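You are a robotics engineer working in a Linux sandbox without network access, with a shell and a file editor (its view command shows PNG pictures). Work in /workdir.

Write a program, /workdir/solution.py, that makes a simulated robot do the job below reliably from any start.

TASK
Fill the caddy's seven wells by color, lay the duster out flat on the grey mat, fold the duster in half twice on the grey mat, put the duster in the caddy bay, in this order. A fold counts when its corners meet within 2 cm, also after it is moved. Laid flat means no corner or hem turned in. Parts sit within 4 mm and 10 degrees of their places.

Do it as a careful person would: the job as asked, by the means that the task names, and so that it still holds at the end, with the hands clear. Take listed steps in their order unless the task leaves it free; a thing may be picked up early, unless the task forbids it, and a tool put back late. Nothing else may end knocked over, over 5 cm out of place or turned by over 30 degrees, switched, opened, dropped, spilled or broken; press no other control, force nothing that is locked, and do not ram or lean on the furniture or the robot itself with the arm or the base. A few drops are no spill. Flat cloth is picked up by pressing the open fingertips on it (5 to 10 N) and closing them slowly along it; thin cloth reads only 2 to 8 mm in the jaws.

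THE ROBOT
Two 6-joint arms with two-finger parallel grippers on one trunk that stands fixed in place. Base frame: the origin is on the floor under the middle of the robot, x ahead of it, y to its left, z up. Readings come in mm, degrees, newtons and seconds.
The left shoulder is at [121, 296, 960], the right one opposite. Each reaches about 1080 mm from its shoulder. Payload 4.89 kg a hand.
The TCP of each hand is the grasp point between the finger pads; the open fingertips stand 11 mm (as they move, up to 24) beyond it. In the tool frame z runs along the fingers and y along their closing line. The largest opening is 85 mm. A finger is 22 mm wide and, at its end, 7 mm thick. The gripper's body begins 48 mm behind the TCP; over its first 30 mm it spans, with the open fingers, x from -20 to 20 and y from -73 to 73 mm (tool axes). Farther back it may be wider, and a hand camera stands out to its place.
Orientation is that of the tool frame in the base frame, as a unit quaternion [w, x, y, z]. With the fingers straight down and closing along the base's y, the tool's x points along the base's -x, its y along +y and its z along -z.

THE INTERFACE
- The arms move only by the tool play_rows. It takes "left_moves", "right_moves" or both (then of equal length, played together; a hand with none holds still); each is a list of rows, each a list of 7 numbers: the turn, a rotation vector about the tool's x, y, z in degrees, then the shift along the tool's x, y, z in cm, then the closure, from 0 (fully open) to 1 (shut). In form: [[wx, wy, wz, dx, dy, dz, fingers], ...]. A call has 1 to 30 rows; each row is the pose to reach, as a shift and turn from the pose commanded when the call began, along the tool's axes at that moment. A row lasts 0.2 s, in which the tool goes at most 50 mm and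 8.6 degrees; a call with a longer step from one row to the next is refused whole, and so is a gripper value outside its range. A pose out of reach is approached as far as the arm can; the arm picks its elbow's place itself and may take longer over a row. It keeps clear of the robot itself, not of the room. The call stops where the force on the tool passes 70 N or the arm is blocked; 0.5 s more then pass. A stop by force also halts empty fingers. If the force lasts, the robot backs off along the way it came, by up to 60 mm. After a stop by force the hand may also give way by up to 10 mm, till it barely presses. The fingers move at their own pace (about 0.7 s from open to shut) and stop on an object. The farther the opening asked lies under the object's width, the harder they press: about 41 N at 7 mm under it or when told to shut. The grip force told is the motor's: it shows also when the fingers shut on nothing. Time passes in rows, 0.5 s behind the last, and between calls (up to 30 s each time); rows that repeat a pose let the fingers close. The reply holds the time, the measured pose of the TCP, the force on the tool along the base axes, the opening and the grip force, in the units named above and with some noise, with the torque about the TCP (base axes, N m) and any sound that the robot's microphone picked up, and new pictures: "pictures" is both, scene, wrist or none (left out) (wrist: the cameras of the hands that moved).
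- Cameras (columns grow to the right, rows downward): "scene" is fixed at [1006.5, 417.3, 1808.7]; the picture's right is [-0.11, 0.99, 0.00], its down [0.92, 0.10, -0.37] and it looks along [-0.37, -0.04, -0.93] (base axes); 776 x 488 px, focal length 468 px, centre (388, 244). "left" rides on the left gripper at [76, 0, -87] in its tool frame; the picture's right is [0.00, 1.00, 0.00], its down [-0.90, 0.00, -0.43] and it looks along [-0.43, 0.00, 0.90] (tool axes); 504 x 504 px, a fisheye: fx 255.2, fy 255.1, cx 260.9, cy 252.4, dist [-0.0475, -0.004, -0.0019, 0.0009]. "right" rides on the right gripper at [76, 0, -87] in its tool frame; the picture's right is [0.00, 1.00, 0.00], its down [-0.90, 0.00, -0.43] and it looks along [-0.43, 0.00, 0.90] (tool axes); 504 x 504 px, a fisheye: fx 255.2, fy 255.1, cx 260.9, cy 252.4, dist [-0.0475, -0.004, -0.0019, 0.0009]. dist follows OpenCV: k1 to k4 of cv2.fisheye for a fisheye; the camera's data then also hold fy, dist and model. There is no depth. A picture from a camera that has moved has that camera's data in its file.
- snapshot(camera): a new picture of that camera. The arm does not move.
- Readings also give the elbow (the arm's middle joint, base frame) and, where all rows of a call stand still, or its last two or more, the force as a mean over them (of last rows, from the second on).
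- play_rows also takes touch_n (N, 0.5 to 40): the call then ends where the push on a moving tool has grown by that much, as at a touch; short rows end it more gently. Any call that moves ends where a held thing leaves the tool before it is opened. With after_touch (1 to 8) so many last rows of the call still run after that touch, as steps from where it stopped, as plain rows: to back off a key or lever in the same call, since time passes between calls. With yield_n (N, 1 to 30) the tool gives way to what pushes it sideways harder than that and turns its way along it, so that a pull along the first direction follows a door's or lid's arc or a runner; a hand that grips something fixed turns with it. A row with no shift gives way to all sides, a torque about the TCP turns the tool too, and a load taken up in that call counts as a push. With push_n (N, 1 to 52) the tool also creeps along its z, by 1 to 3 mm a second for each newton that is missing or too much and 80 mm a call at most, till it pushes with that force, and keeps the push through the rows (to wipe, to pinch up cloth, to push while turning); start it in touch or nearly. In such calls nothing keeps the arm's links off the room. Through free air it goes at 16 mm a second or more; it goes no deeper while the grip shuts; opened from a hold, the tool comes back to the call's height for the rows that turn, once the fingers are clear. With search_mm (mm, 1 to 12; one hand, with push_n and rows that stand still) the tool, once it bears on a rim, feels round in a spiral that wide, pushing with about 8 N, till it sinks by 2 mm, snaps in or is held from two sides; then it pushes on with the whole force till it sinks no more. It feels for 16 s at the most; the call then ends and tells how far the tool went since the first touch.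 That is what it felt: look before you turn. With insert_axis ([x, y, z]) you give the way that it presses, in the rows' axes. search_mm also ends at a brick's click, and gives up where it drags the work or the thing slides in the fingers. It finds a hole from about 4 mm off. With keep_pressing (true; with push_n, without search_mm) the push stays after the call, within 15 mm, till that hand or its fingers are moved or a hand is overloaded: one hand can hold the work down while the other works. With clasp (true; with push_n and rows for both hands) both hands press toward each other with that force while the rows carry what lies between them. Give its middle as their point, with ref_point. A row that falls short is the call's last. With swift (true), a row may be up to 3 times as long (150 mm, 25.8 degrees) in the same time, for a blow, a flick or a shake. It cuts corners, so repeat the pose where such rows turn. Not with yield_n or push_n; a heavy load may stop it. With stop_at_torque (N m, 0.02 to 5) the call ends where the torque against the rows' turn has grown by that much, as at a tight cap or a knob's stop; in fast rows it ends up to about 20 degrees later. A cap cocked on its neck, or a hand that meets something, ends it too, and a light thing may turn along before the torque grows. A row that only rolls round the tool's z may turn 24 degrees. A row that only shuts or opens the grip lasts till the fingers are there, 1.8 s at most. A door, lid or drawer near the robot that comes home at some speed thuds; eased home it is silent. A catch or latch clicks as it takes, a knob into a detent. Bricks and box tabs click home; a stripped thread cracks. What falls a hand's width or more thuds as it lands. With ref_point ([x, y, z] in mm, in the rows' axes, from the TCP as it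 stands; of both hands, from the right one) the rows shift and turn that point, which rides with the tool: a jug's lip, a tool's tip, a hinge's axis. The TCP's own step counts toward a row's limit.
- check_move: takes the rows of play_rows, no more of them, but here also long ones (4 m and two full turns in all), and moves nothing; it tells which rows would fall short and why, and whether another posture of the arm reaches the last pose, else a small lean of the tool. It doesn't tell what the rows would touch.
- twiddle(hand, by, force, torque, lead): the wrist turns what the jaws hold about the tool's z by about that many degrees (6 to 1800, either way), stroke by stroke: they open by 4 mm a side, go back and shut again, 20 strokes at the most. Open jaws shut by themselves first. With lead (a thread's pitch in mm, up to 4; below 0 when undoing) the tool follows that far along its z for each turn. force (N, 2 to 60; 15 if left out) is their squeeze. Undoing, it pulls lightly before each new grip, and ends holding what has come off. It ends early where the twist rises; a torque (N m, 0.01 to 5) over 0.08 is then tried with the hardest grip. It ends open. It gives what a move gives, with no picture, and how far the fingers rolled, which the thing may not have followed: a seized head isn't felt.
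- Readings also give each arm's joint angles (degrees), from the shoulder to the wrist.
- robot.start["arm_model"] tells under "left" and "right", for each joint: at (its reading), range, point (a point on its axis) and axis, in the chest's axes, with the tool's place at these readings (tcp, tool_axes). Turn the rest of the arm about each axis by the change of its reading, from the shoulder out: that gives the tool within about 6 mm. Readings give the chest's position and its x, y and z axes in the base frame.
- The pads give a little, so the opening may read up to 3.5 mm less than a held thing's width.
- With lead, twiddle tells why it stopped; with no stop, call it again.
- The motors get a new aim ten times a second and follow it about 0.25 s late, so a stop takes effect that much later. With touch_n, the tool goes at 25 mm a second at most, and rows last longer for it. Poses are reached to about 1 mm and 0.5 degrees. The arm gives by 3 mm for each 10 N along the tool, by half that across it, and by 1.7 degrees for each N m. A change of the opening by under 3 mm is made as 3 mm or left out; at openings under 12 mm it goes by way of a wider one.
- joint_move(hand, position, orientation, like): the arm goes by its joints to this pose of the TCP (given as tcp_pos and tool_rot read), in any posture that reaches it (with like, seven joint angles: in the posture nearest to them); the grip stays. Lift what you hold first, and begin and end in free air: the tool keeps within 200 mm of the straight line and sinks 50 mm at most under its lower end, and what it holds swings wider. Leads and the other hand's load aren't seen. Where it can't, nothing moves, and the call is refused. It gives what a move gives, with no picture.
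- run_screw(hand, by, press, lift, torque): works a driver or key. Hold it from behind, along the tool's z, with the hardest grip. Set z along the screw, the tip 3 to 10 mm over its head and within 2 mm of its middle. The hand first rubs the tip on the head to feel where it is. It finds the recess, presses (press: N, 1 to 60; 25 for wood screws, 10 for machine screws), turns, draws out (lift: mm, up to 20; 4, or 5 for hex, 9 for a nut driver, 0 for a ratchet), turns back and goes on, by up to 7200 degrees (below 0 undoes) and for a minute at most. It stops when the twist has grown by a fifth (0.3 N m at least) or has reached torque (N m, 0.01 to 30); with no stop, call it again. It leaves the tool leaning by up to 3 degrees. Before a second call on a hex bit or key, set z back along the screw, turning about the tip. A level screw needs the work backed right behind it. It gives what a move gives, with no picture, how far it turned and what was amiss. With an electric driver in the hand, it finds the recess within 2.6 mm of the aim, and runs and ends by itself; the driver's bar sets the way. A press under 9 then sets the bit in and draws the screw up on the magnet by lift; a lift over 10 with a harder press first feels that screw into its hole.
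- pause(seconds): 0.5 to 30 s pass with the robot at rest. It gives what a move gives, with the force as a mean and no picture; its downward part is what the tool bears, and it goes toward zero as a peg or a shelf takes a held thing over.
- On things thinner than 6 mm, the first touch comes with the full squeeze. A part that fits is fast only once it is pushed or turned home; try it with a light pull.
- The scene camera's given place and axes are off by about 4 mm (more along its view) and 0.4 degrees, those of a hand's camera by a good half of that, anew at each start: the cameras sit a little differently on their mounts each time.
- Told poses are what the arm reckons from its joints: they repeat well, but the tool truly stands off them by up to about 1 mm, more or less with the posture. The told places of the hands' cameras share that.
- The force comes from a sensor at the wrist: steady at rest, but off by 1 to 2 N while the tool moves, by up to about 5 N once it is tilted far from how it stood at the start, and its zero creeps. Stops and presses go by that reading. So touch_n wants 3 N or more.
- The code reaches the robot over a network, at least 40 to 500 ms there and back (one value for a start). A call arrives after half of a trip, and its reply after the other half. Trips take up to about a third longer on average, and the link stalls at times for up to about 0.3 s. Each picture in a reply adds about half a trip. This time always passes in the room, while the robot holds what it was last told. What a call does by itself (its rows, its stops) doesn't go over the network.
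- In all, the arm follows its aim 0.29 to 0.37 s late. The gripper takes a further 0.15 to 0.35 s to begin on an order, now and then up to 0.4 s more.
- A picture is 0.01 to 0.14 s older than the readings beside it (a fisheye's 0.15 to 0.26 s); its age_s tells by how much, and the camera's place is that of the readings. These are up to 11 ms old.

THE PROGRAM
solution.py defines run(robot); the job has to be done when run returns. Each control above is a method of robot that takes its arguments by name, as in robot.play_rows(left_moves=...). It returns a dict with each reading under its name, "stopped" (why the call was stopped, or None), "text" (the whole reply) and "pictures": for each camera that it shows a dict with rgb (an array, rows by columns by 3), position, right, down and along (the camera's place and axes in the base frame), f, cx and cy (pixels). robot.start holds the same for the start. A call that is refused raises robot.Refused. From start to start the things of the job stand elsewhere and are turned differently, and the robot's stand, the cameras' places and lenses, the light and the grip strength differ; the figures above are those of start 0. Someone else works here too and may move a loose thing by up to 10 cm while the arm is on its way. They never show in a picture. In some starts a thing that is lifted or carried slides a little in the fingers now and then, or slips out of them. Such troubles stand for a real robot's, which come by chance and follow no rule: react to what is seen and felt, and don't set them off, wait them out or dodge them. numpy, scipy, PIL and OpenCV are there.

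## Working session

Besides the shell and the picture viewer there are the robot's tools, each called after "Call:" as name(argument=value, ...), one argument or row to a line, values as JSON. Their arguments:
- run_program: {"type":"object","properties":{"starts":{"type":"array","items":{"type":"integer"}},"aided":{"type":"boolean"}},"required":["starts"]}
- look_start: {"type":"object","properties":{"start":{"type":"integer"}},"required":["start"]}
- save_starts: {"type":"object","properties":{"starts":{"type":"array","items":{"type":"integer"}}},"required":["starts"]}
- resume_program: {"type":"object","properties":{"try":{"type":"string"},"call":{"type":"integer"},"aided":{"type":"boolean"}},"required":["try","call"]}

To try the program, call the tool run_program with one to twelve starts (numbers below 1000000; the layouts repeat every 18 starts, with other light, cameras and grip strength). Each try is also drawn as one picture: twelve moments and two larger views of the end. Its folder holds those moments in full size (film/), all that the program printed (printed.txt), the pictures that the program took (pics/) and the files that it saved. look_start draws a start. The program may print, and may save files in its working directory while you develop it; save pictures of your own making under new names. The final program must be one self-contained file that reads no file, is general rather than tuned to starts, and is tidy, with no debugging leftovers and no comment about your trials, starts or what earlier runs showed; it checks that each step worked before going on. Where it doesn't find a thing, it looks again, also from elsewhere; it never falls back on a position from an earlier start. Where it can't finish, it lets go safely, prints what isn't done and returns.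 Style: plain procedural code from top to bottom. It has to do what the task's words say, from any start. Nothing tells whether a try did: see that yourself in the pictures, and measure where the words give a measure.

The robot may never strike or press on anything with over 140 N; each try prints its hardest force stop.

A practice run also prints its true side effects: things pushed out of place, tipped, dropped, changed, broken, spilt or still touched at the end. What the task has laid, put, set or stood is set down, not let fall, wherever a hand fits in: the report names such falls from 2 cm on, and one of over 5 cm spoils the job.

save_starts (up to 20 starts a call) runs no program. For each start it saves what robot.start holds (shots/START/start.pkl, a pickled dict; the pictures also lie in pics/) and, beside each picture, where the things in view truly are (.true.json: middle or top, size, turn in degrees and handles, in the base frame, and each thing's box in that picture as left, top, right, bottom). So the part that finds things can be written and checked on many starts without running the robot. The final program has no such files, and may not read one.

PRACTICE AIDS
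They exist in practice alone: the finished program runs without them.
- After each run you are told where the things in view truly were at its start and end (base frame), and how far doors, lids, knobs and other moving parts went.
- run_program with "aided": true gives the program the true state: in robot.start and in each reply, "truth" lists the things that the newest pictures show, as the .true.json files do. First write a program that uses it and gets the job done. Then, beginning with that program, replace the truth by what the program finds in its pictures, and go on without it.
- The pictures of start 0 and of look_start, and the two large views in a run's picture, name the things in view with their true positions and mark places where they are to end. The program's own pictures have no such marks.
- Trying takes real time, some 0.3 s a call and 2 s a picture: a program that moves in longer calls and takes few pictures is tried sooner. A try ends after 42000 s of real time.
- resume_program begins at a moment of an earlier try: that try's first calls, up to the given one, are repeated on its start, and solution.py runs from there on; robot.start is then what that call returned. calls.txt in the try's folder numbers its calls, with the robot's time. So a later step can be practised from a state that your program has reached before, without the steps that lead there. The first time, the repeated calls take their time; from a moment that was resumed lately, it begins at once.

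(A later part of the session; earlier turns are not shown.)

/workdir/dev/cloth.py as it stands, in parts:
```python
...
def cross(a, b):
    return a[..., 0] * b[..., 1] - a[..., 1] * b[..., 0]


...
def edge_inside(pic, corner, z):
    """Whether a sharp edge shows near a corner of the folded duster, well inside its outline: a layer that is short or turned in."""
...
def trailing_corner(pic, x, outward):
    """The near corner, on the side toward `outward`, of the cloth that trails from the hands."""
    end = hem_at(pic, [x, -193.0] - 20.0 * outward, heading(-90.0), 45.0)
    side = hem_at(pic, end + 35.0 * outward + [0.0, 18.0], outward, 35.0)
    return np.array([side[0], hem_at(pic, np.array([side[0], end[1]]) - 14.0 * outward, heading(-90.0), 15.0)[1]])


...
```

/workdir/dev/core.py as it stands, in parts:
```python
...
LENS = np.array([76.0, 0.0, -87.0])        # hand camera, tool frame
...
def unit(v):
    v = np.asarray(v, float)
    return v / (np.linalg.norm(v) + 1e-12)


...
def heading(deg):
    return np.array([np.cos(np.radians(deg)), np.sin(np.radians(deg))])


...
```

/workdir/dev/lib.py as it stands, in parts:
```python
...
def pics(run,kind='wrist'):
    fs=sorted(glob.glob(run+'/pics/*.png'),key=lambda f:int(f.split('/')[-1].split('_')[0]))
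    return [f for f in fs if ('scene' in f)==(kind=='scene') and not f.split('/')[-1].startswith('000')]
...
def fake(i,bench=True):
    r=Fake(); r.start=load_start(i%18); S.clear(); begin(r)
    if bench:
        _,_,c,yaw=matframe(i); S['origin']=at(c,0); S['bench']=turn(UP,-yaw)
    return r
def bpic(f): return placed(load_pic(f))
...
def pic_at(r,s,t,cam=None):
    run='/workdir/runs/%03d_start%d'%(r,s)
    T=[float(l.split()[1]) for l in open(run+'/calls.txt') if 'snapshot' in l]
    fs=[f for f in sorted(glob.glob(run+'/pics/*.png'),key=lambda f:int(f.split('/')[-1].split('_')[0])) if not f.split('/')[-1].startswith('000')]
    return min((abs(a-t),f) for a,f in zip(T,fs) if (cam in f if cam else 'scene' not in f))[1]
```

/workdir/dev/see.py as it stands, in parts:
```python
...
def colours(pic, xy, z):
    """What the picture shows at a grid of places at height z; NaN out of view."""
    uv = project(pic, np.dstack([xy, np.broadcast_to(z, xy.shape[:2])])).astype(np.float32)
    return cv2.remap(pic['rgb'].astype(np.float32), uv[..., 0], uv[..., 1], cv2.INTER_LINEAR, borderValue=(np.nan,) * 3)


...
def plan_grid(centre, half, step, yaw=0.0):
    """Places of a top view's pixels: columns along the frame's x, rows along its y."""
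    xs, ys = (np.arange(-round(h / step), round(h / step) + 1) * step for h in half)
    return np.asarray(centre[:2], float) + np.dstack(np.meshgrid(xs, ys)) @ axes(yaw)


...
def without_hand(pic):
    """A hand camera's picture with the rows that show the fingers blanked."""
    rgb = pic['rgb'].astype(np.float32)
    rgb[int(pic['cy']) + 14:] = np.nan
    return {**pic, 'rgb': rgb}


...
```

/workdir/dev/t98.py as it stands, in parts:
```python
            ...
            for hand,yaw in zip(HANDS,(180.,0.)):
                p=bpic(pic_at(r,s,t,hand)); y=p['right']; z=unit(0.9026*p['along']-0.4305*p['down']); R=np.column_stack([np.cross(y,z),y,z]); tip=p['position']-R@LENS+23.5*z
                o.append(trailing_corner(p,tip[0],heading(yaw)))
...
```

View /workdir/my/a.png

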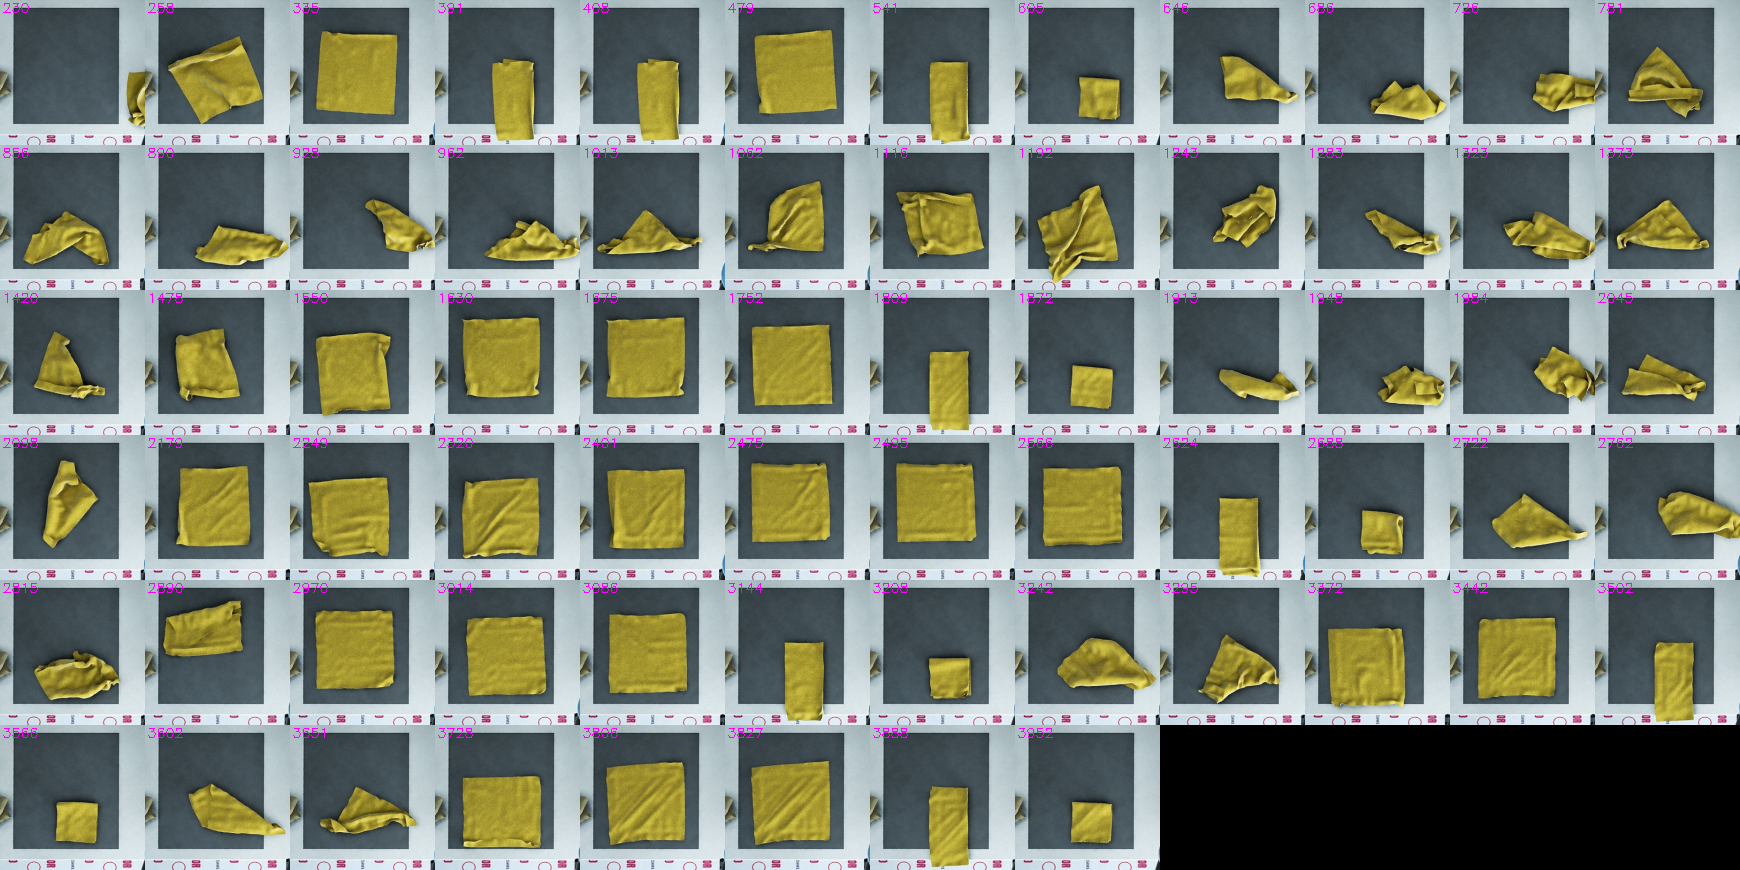

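```bash
cd /workdir/dev; cat > t100.py <<'E'
# offline: the checks of each second fold of a run without logs
import sys,lib
from lib import *
lib.dbg_save=lambda *a:0
r=int(sys.argv[1]); ims=[]
for s in map(int,sys.argv[2:]):
    fake(s); run='/workdir/runs/%03d_start%d'%(r,s)
    T=[float(l.split()[1]) for l in open(run+'/calls.txt') if 'snapshot' in l]
    fs=[f for f in sorted(glob.glob(run+'/pics/*.png'),key=lambda f:int(f.split('/')[-1].split('_')[0])) if not f.split('/')[-1].startswith('000')]
    for i in range(len(fs)-3):
        if 'left' in fs[i] and 'right' in fs[i+1] and T[i+1]-T[i]<1.45 and 'left' in fs[i+2] and T[i]>100:
            p,q=bpic(fs[i]),bpic(fs[i+2]); y=p['right']; z=unit(0.9026*p['along']-0.4305*p['down']); R=np.column_stack([np.cross(y,z),y,z]); tip=p['position']-R@LENS+23.5*z
            if abs(tip[2]-802)>6: continue
            a,b=trailing_corner(p,tip[0],heading(180.)),trailing_corner(q,tip[0]-5,heading(180.))
            o=[]; lib.log=lambda *x:o.append(' '.join(map(str,x))); edge_inside(p,a,725.)
            nxt=[(round(T[j]),fs[j].split('_')[-1][0],int(bpic(fs[j])['position'][2])) for j in range(i+3,min(i+11,len(fs)))]
            row=[(p,a,725.),(q,a,728.)]
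            for j in range(i+3,min(i+14,len(fs))):
                c=bpic(fs[j])
                if abs(c['position'][2]-915)<2.5 and abs(c['along'][2]+0.9537)<0.01:
                    bay=c['position'][0]>300; k=c['position'][:2]+21*heading(135 if bay else -135); edge_inside(without_hand(c),k,731. if bay else 728.); 
                    if len(row)==2: row.append((c,a,728.))
            print(s,round(T[i]),a.round(),'beyond',round(a[1]-b[1],1),o,nxt)
            for c,k,z in row+[(None,0,0)]*(3-len(row)):
                im=np.nan_to_num(colours(c,plan_grid(k+[30,30],(72,72),0.75)[::-1],z)).astype(np.uint8).copy() if c else np.zeros((193,193,3),np.uint8); cv2.putText(im,'%d %d'%(s,T[i]),(2,12),0,0.45,(255,0,255),1); ims.append(im)
n=9; ims+=[ims[0]*0]*(-len(ims)%n)
cv2.imwrite('/workdir/my/a.png',np.vstack([np.hstack(ims[i:i+n]) for i in range(0,len(ims),n)])[...,::-1])
E
python3 t100.py 168 281 282 284 286 287 289
```

```text
281 478 [  68. -182.] beyond 7.0 ['#e7.1', '#e7.1', '#e6.8'] [(496, 's', 1831), (505, 'l', 1100), (508, 'l', 915), (512, 'l', 998), (524, 'l', 898), (553, 'l', 965), (558, 'l', 915), (561, 'l', 999)]
282 588 [   1. -188.] beyond 6.0 ['#e14.5', '#e24.8'] [(605, 's', 1790), (610, 'r', 901), (646, 's', 1790), (653, 'r', 902), (686, 's', 1790), (692, 'r', 900), (727, 's', 1790), (738, 'l', 896)]
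282 1855 [ -36. -184.] beyond 6.0 ['#e40.7'] [(1873, 's', 1790), (1877, 'r', 900), (1914, 's', 1790), (1921, 'r', 898), (1948, 's', 1790), (1955, 'r', 899), (1985, 's', 1790), (1997, 'l', 895)]
282 2671 [ -31. -182.] beyond 6.5 ['#e38.9'] [(2688, 's', 1790), (2692, 'r', 900), (2722, 's', 1790), (2727, 'r', 902), (2762, 's', 1790), (2773, 'l', 902), (2774, 'r', 900), (2816, 's', 1790)]
282 3191 [ -18. -190.] beyond 13.0 ['#e11.9'] [(3209, 's', 1790), (3213, 'r', 900), (3243, 's', 1790), (3253, 'l', 900), (3255, 'r', 901), (3295, 's', 1790), (3307, 'l', 892), (3308, 'r', 910)]
282 3549 [ -31. -184.] beyond 11.5 ['#e18.7'] [(3566, 's', 1790), (3570, 'r', 903), (3603, 's', 1790), (3614, 'l', 901), (3616, 'r', 902), (3652, 's', 1790), (3663, 'l', 890), (3664, 'r', 891)]
282 3935 [ -34. -190.] beyond 8.5 ['#e5.3', '#e6.1', '#e6.0'] [(3953, 's', 1790), (3960, 'r', 1098), (3963, 'r', 914), (3967, 'r', 1001), (3972, 'r', 897), (4006, 'r', 964), (4009, 'r', 914), (4012, 'r', 999)]
284 643 [ -27. -186.] beyond 6.0 ['#e6.6', '#e5.8', '#e41.1'] [(660, 's', 1802), (667, 'r', 1099), (670, 'r', 915), (675, 'r', 996), (681, 'r', 899), (712, 'r', 964), (715, 'r', 914), (721, 's', 1802)]
284 1218 [ -33. -185.] beyond 3.5 ['#e6.3', '#e6.6', '#e7.0'] [(1235, 's', 1802), (1242, 'r', 1098), (1245, 'r', 914), (1249, 'r', 997), (1253, 'r', 897), (1284, 'r', 965), (1287, 'r', 914), (1290, 'r', 999)]
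286 889 [ -28. -194.] beyond 4.0 ['#e5.9', '#e5.5', '#e5.5'] [(908, 's', 1840), (914, 'r', 1097), (918, 'r', 914), (923, 'r', 1001), (927, 'r', 898), (959, 'r', 964), (964, 'r', 915), (967, 'r', 999)]
287 909 [  50. -188.] beyond 19.5 ['#e5.8', '#e5.0', '#e53.8'] [(930, 's', 1791), (939, 'l', 1099), (943, 'l', 914), (948, 'l', 1000), (962, 'l', 899), (996, 'l', 965), (999, 'l', 915), (1008, 's', 1791)]
287 5716 [  27. -182.] beyond 15.0 ['#e6.4'] [(5736, 's', 1791), (5745, 'l', 1101), (5750, 'l', 1001), (5764, 'l', 899), (5798, 'l', 964), (5802, 'l', 999)]
289 877 [ -38. -194.] beyond 7.0 ['#e6.3', '#e5.4', '#e6.8'] [(897, 's', 1831), (905, 'r', 1096), (909, 'r', 915), (914, 'r', 1000), (921, 'r', 899), (956, 'r', 965), (959, 'r', 914), (963, 'r', 999)]
```

View /workdir/my/a.png

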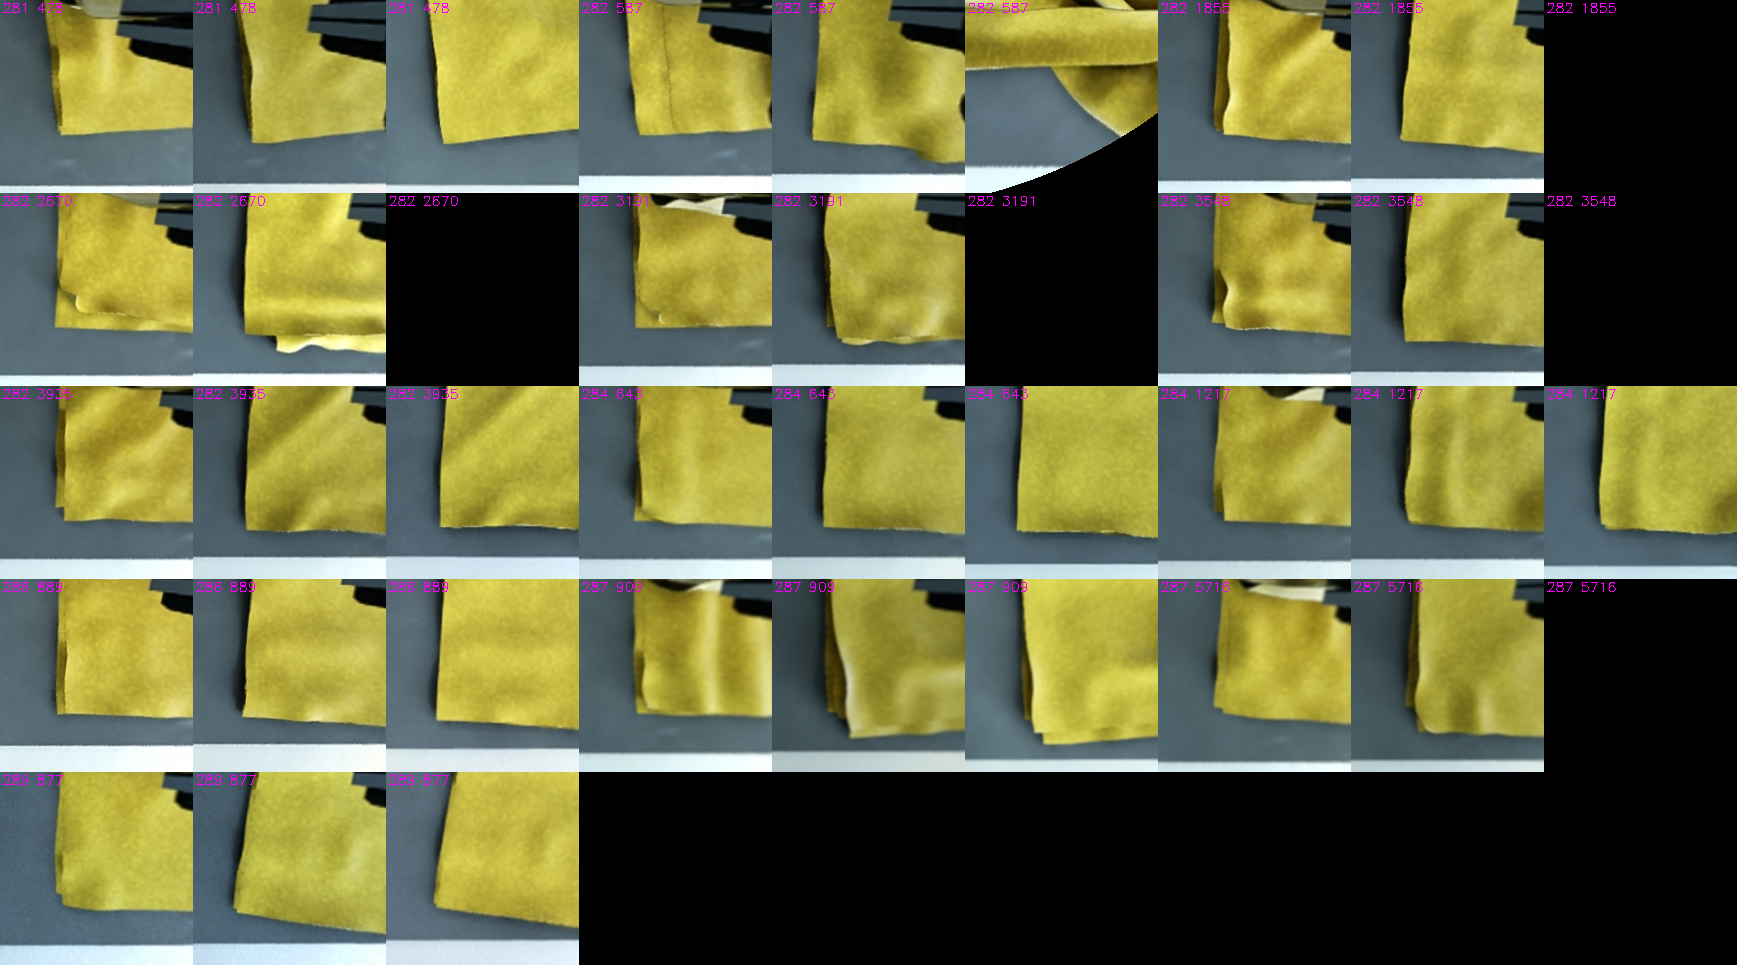

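```bash
cd /workdir; ls runs | tail -20; cmp solution.py dev/final_2.txt && echo same; ls runs/168_* -d
```

```text
167_start272
167_start273
167_start274
167_start275
167_start276
167_start277
167_start278
167_start279
168_start280
168_start281
168_start282
168_start283
168_start284
168_start285
168_start286
168_start287
168_start288
168_start289
168_start290
168_start291
same
runs/168_start280
runs/168_start281
runs/168_start282
runs/168_start283
runs/168_start284
runs/168_start285
runs/168_start286
runs/168_start287
runs/168_start288
runs/168_start289
runs/168_start290
runs/168_start291
```

```bash
cd /workdir/dev; cat t85.py; cat t97.py; ls ../runs/168_start284; tail -5 ../runs/168_start284/calls.txt; cat ../runs/168_start284/printed.txt; cat ../runs/168_start287/printed.txt
```

```text
# raw wrist pictures of a run between two times
import sys
from lib import *
r,s,t0,t1,step=map(int,sys.argv[1:6]); fake(s); run='/workdir/runs/%03d_start%d'%(r,s); ims=[]; size=int(sys.argv[6]) if len(sys.argv)>6 else 250
T=[float(l.split()[1]) for l in open(run+'/calls.txt') if 'snapshot' in l]
fs=[f for f in sorted(glob.glob(run+'/pics/*.png'),key=lambda f:int(f.split('/')[-1].split('_')[0])) if not f.split('/')[-1].startswith('000')]
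for t,f in [(t,f) for t,f in zip(T,fs) if t0<=t<=t1][::step]:
    p=bpic(f)
    im=np.nan_to_num(colours(p,plan_grid((170,-20),(420,300),840/size/1.4)[::-1],724.)).astype(np.uint8) if 'scene' in f else p['rgb'][:360]
    im=cv2.resize(im,(int(size*1.4),size),interpolation=cv2.INTER_AREA); cv2.putText(im,'%d %s'%(t,p['position'].round().astype(int)),(2,12),0,0.45,(255,0,255),1); ims.append(im)
n=int(1750/size/1.4); ims+=[ims[0]*0]*(-len(ims)%n)
cv2.imwrite('/workdir/my/a.png',np.vstack([np.hstack(ims[i:i+n]) for i in range(0,len(ims),n)])[...,::-1])
import sys
from lib import *
r,s,t0,t1=map(int,sys.argv[1:5]); fake(s); run='/workdir/runs/%03d_start%d'%(r,s); ims=[]; size=int(sys.argv[5]) if len(sys.argv)>5 else 215
T=[float(l.split()[1]) for l in open(run+'/calls.txt') if 'snapshot' in l]
fs=[f for f in sorted(glob.glob(run+'/pics/*.png'),key=lambda f:int(f.split('/')[-1].split('_')[0])) if not f.split('/')[-1].startswith('000')]
for t,f in [(t,f) for t,f in zip(T,fs) if t0<=t<=t1 and 'scene' in f]:
    im=np.nan_to_num(colours(bpic(f),plan_grid((30,-30),(270,270),2.)[::-1],724.)).astype(np.uint8)
    im=cv2.resize(im,(size,size),interpolation=cv2.INTER_AREA); cv2.putText(im,'%d'%t,(2,12),0,0.45,(255,0,255),1); ims.append(im)
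n=1750//size; ims+=[ims[0]*0]*(-len(ims)%n)
cv2.imwrite('/workdir/my/a.png',np.vstack([np.hstack(ims[i:i+n]) for i in range(0,len(ims),n)])[...,::-1])
calls.txt
film
film.png
pics
printed.txt
solution.py
558 1286.9 s snapshot
559 1288.6 s play_rows
560 1289.6 s play_rows
561 1289.6 s snapshot
562 1295.4 s play_rows
Perhaps not done: the folded duster's corners may not meet
```

```bash
cd /workdir/dev; python3 t85.py 168 284 1270 1300 1; grep -n -i "force\|stop" ../runs/168_start287/calls.txt | grep -v touch | head -20; head -5 ../runs/168_start287/calls.txt
```

```text
1 0.2 s snapshot
2 3.5 s play_rows
3 6.7 s play_rows
4 8.0 s play_rows
5 8.4 s snapshot
```

View /workdir/my/a.png

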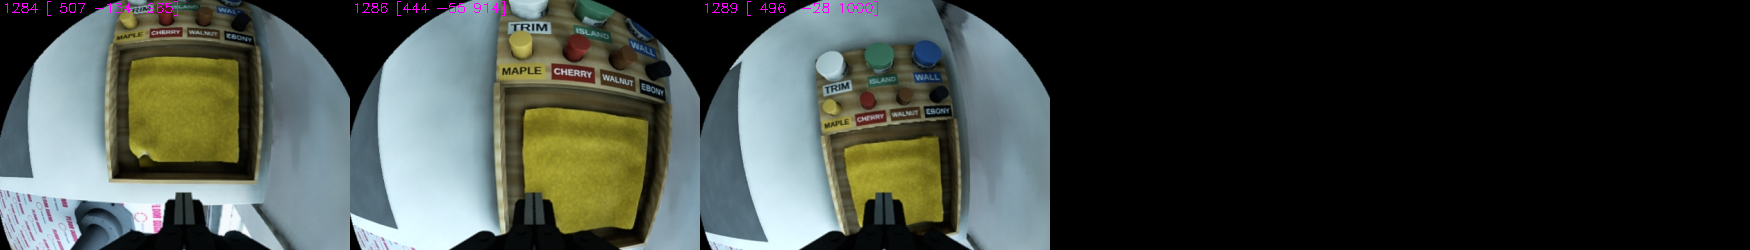

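```bash
cd /workdir/dev; python3 t97.py 168 287 900 5800 125; python3 -c "
from PIL import Image
print(Image.open('/workdir/my/a.png').size)"
```

```text
(1750, 750)
```

View /workdir/my/a.png

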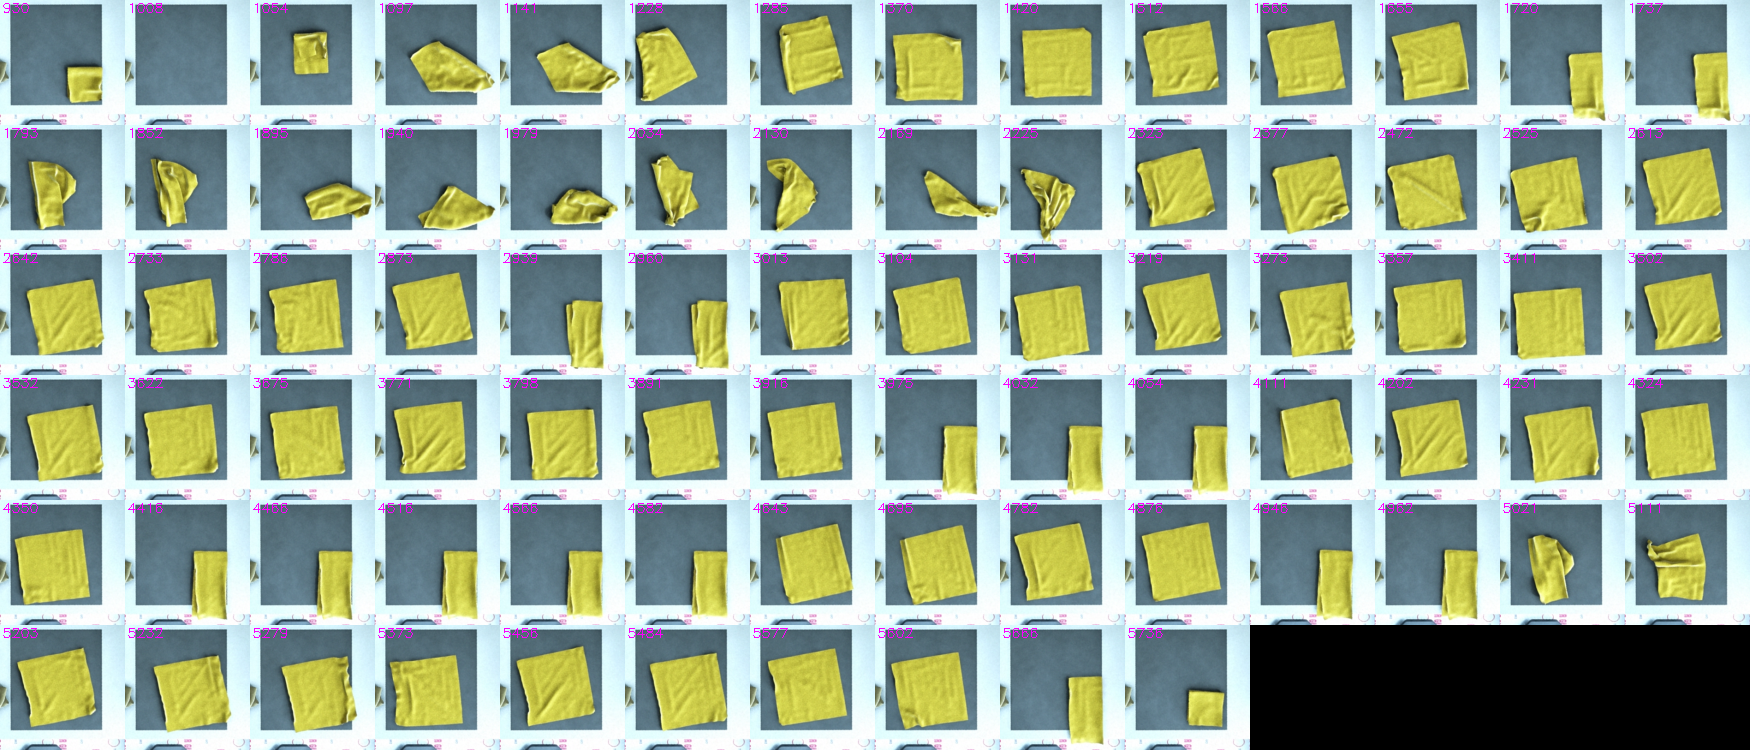

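```bash
cd /workdir/dev; cat lib.py; awk '{print $4}' ../runs/168_start287/calls.txt | sort | uniq -c; awk 'NF>4' ../runs/168_start287/calls.txt | head; wc -l *.py | grep -E "core|kin|see|parts|cloth|bench|job"; cat job.py
```

```text
import sys,glob,re
sys.path.insert(0,'/workdir/dev')
from util import load_start,truth,load_pic,ortho,save,grid
for _f in ('core','kin','see','parts','cloth'): exec(open('/workdir/dev/%s.py'%_f).read())
np.set_printoptions(precision=2,suppress=True,linewidth=170)
def matframe(i):
    m=[x for x in truth(i%18) if x['name']=='grey mat'][0]; c=np.array(m['top'][:2]); E=np.array([heading(m['yaw']),heading(m['yaw']+90)])
    return (lambda x,y: c+np.array([x,y])@E),(lambda p:E@(np.array(p[:2])-c)),c,m['yaw']
def pics(run,kind='wrist'):
    fs=sorted(glob.glob(run+'/pics/*.png'),key=lambda f:int(f.split('/')[-1].split('_')[0]))
    return [f for f in fs if ('scene' in f)==(kind=='scene') and not f.split('/')[-1].startswith('000')]
class Fake: pass
def fake(i,bench=True):
    r=Fake(); r.start=load_start(i%18); S.clear(); begin(r)
    if bench:
        _,_,c,yaw=matframe(i); S['origin']=at(c,0); S['bench']=turn(UP,-yaw)
    return r
def bpic(f): return placed(load_pic(f))
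def log(*a): print(*a)
np.set_printoptions(legacy='1.25')
def pic_at(r,s,t,cam=None):
    run='/workdir/runs/%03d_start%d'%(r,s)
    T=[float(l.split()[1]) for l in open(run+'/calls.txt') if 'snapshot' in l]
    fs=[f for f in sorted(glob.glob(run+'/pics/*.png'),key=lambda f:int(f.split('/')[-1].split('_')[0])) if not f.split('/')[-1].startswith('000')]
    return min((abs(a-t),f) for a,f in zip(T,fs) if (cam in f if cam else 'scene' not in f))[1]
   1834 play_rows
    247 snapshot
    48 bench.py
   869 cloth.py
   152 core.py
    74 job.py
    95 kin.py
   469 parts.py
   135 see.py


def fold_and_stow():
    """Takes the doubled duster on to the bay, step by step, as long as it lies well folded. Tells whether it is stowed."""
    S['flap'] = PIN
    for _ in range(7):
        ring = survey()
        if share(ring) > 0.6 or ring[:, 0].mean() > MAT_HALF[0]:
            return False
        long_side, loose_corner, z = (SIDE, 135.0, MAT_TOP + 3.0) if share(ring) > 0.37 else (SIDE / 2, -135.0, MAT_TOP + 6.0)
        ring = measured(ring, z)
        if not well_folded(ring, long_side, loose_corner, z):
            return False
        if long_side == SIDE:
            if not fold_again(ring):
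                return False
        elif stow(ring):
            return well_folded(in_bay(), SIDE / 2, 135.0, WELL_FLOOR + 5.0)
    return False


def put_duster_away():
    """Lays the duster flat, folds it twice and stows it; where a step doesn't come out right, begins again."""
    for again in itertools.count():
        fold_once(lay_flat(again > 0))
        if fold_and_stow():
            log('#DONE') #DBG
            if V.get('forever'): continue #DBG
            break
    if late():
        print("Perhaps not done: the folded duster's corners may not meet")


def set_down_loads():
    """Puts whatever a hand still holds down on the mat."""
    for hand in HANDS:
        if S['opening'][hand] == 0.0 and width(hand) > 0.8:
            p, R = pose(hand)
            travel(hand, at(FREE_SPOT, p[2]), R, speed=160.0)
            set_down(hand, holding_pose(FREE_SPOT, MAT_TOP + PART_HEIGHT[STICK], R), R, width(hand) + 20.0)


def run(robot):
    begin(robot)
    V.update(@V@); globals().update(TOO_LATE=V.get('until', TOO_LATE)) #DBG
    if V.get('mix') and int(robot.start['pictures']['scene']['position'][0] * 10) % 10 < V['mix']: V['wells'] = 1; DROP.extend([5, 5, 1, 3]); globals().update(put_duster_away=lambda: 0, true_bench=lambda h: 0) #DBG
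    if V.get('far') == 2: V['far'] = V['wells'] = abs(robot.start['pictures']['scene']['position'][0] - 1006.5) < 0.06 #DBG
    if not V.get('wells', 1): globals().update(fill_wells=lambda h: 0, unfilled_wells=lambda h: 0) #DBG
    left_to_do = ["filling the caddy's wells", 'laying the duster flat, folding it twice and putting it in the bay']
    try:
        find_bench()
        other = HANDS[S['lead'] == 'left']
        park(other)
        move(other, (None, None, 0.0, 5))
        true_up(other, look(other))
        true_up(S['lead'], look_from(S['lead'], S['caddy'][0], 1000.0, 0.0))
        if V.get('far'): dbg_far(S['lead']) #DBG
        fill_wells(S['lead'])
        if V.get('far'): return dbg_parts() #DBG
        del left_to_do[0]
        log('WELLS'); dbg_parts() #DBG
        true_bench(S['lead'])
        put_duster_away()
        left_to_do.clear()
        if unfilled_wells(S['lead']):
            print('Not done: a well is no longer filled')
    except (Trouble, robot.Refused) as trouble:
        print('Not done: %s (%s)' % ('; '.join(left_to_do) or 'the last look at the wells', trouble))
        log('TROUBLE', trouble) #DBG
        set_down_loads()
    if 'lead' in S:
        for hand in HANDS + HANDS:
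            park(hand)
    log('END', time.time() - T0) #DBG
```

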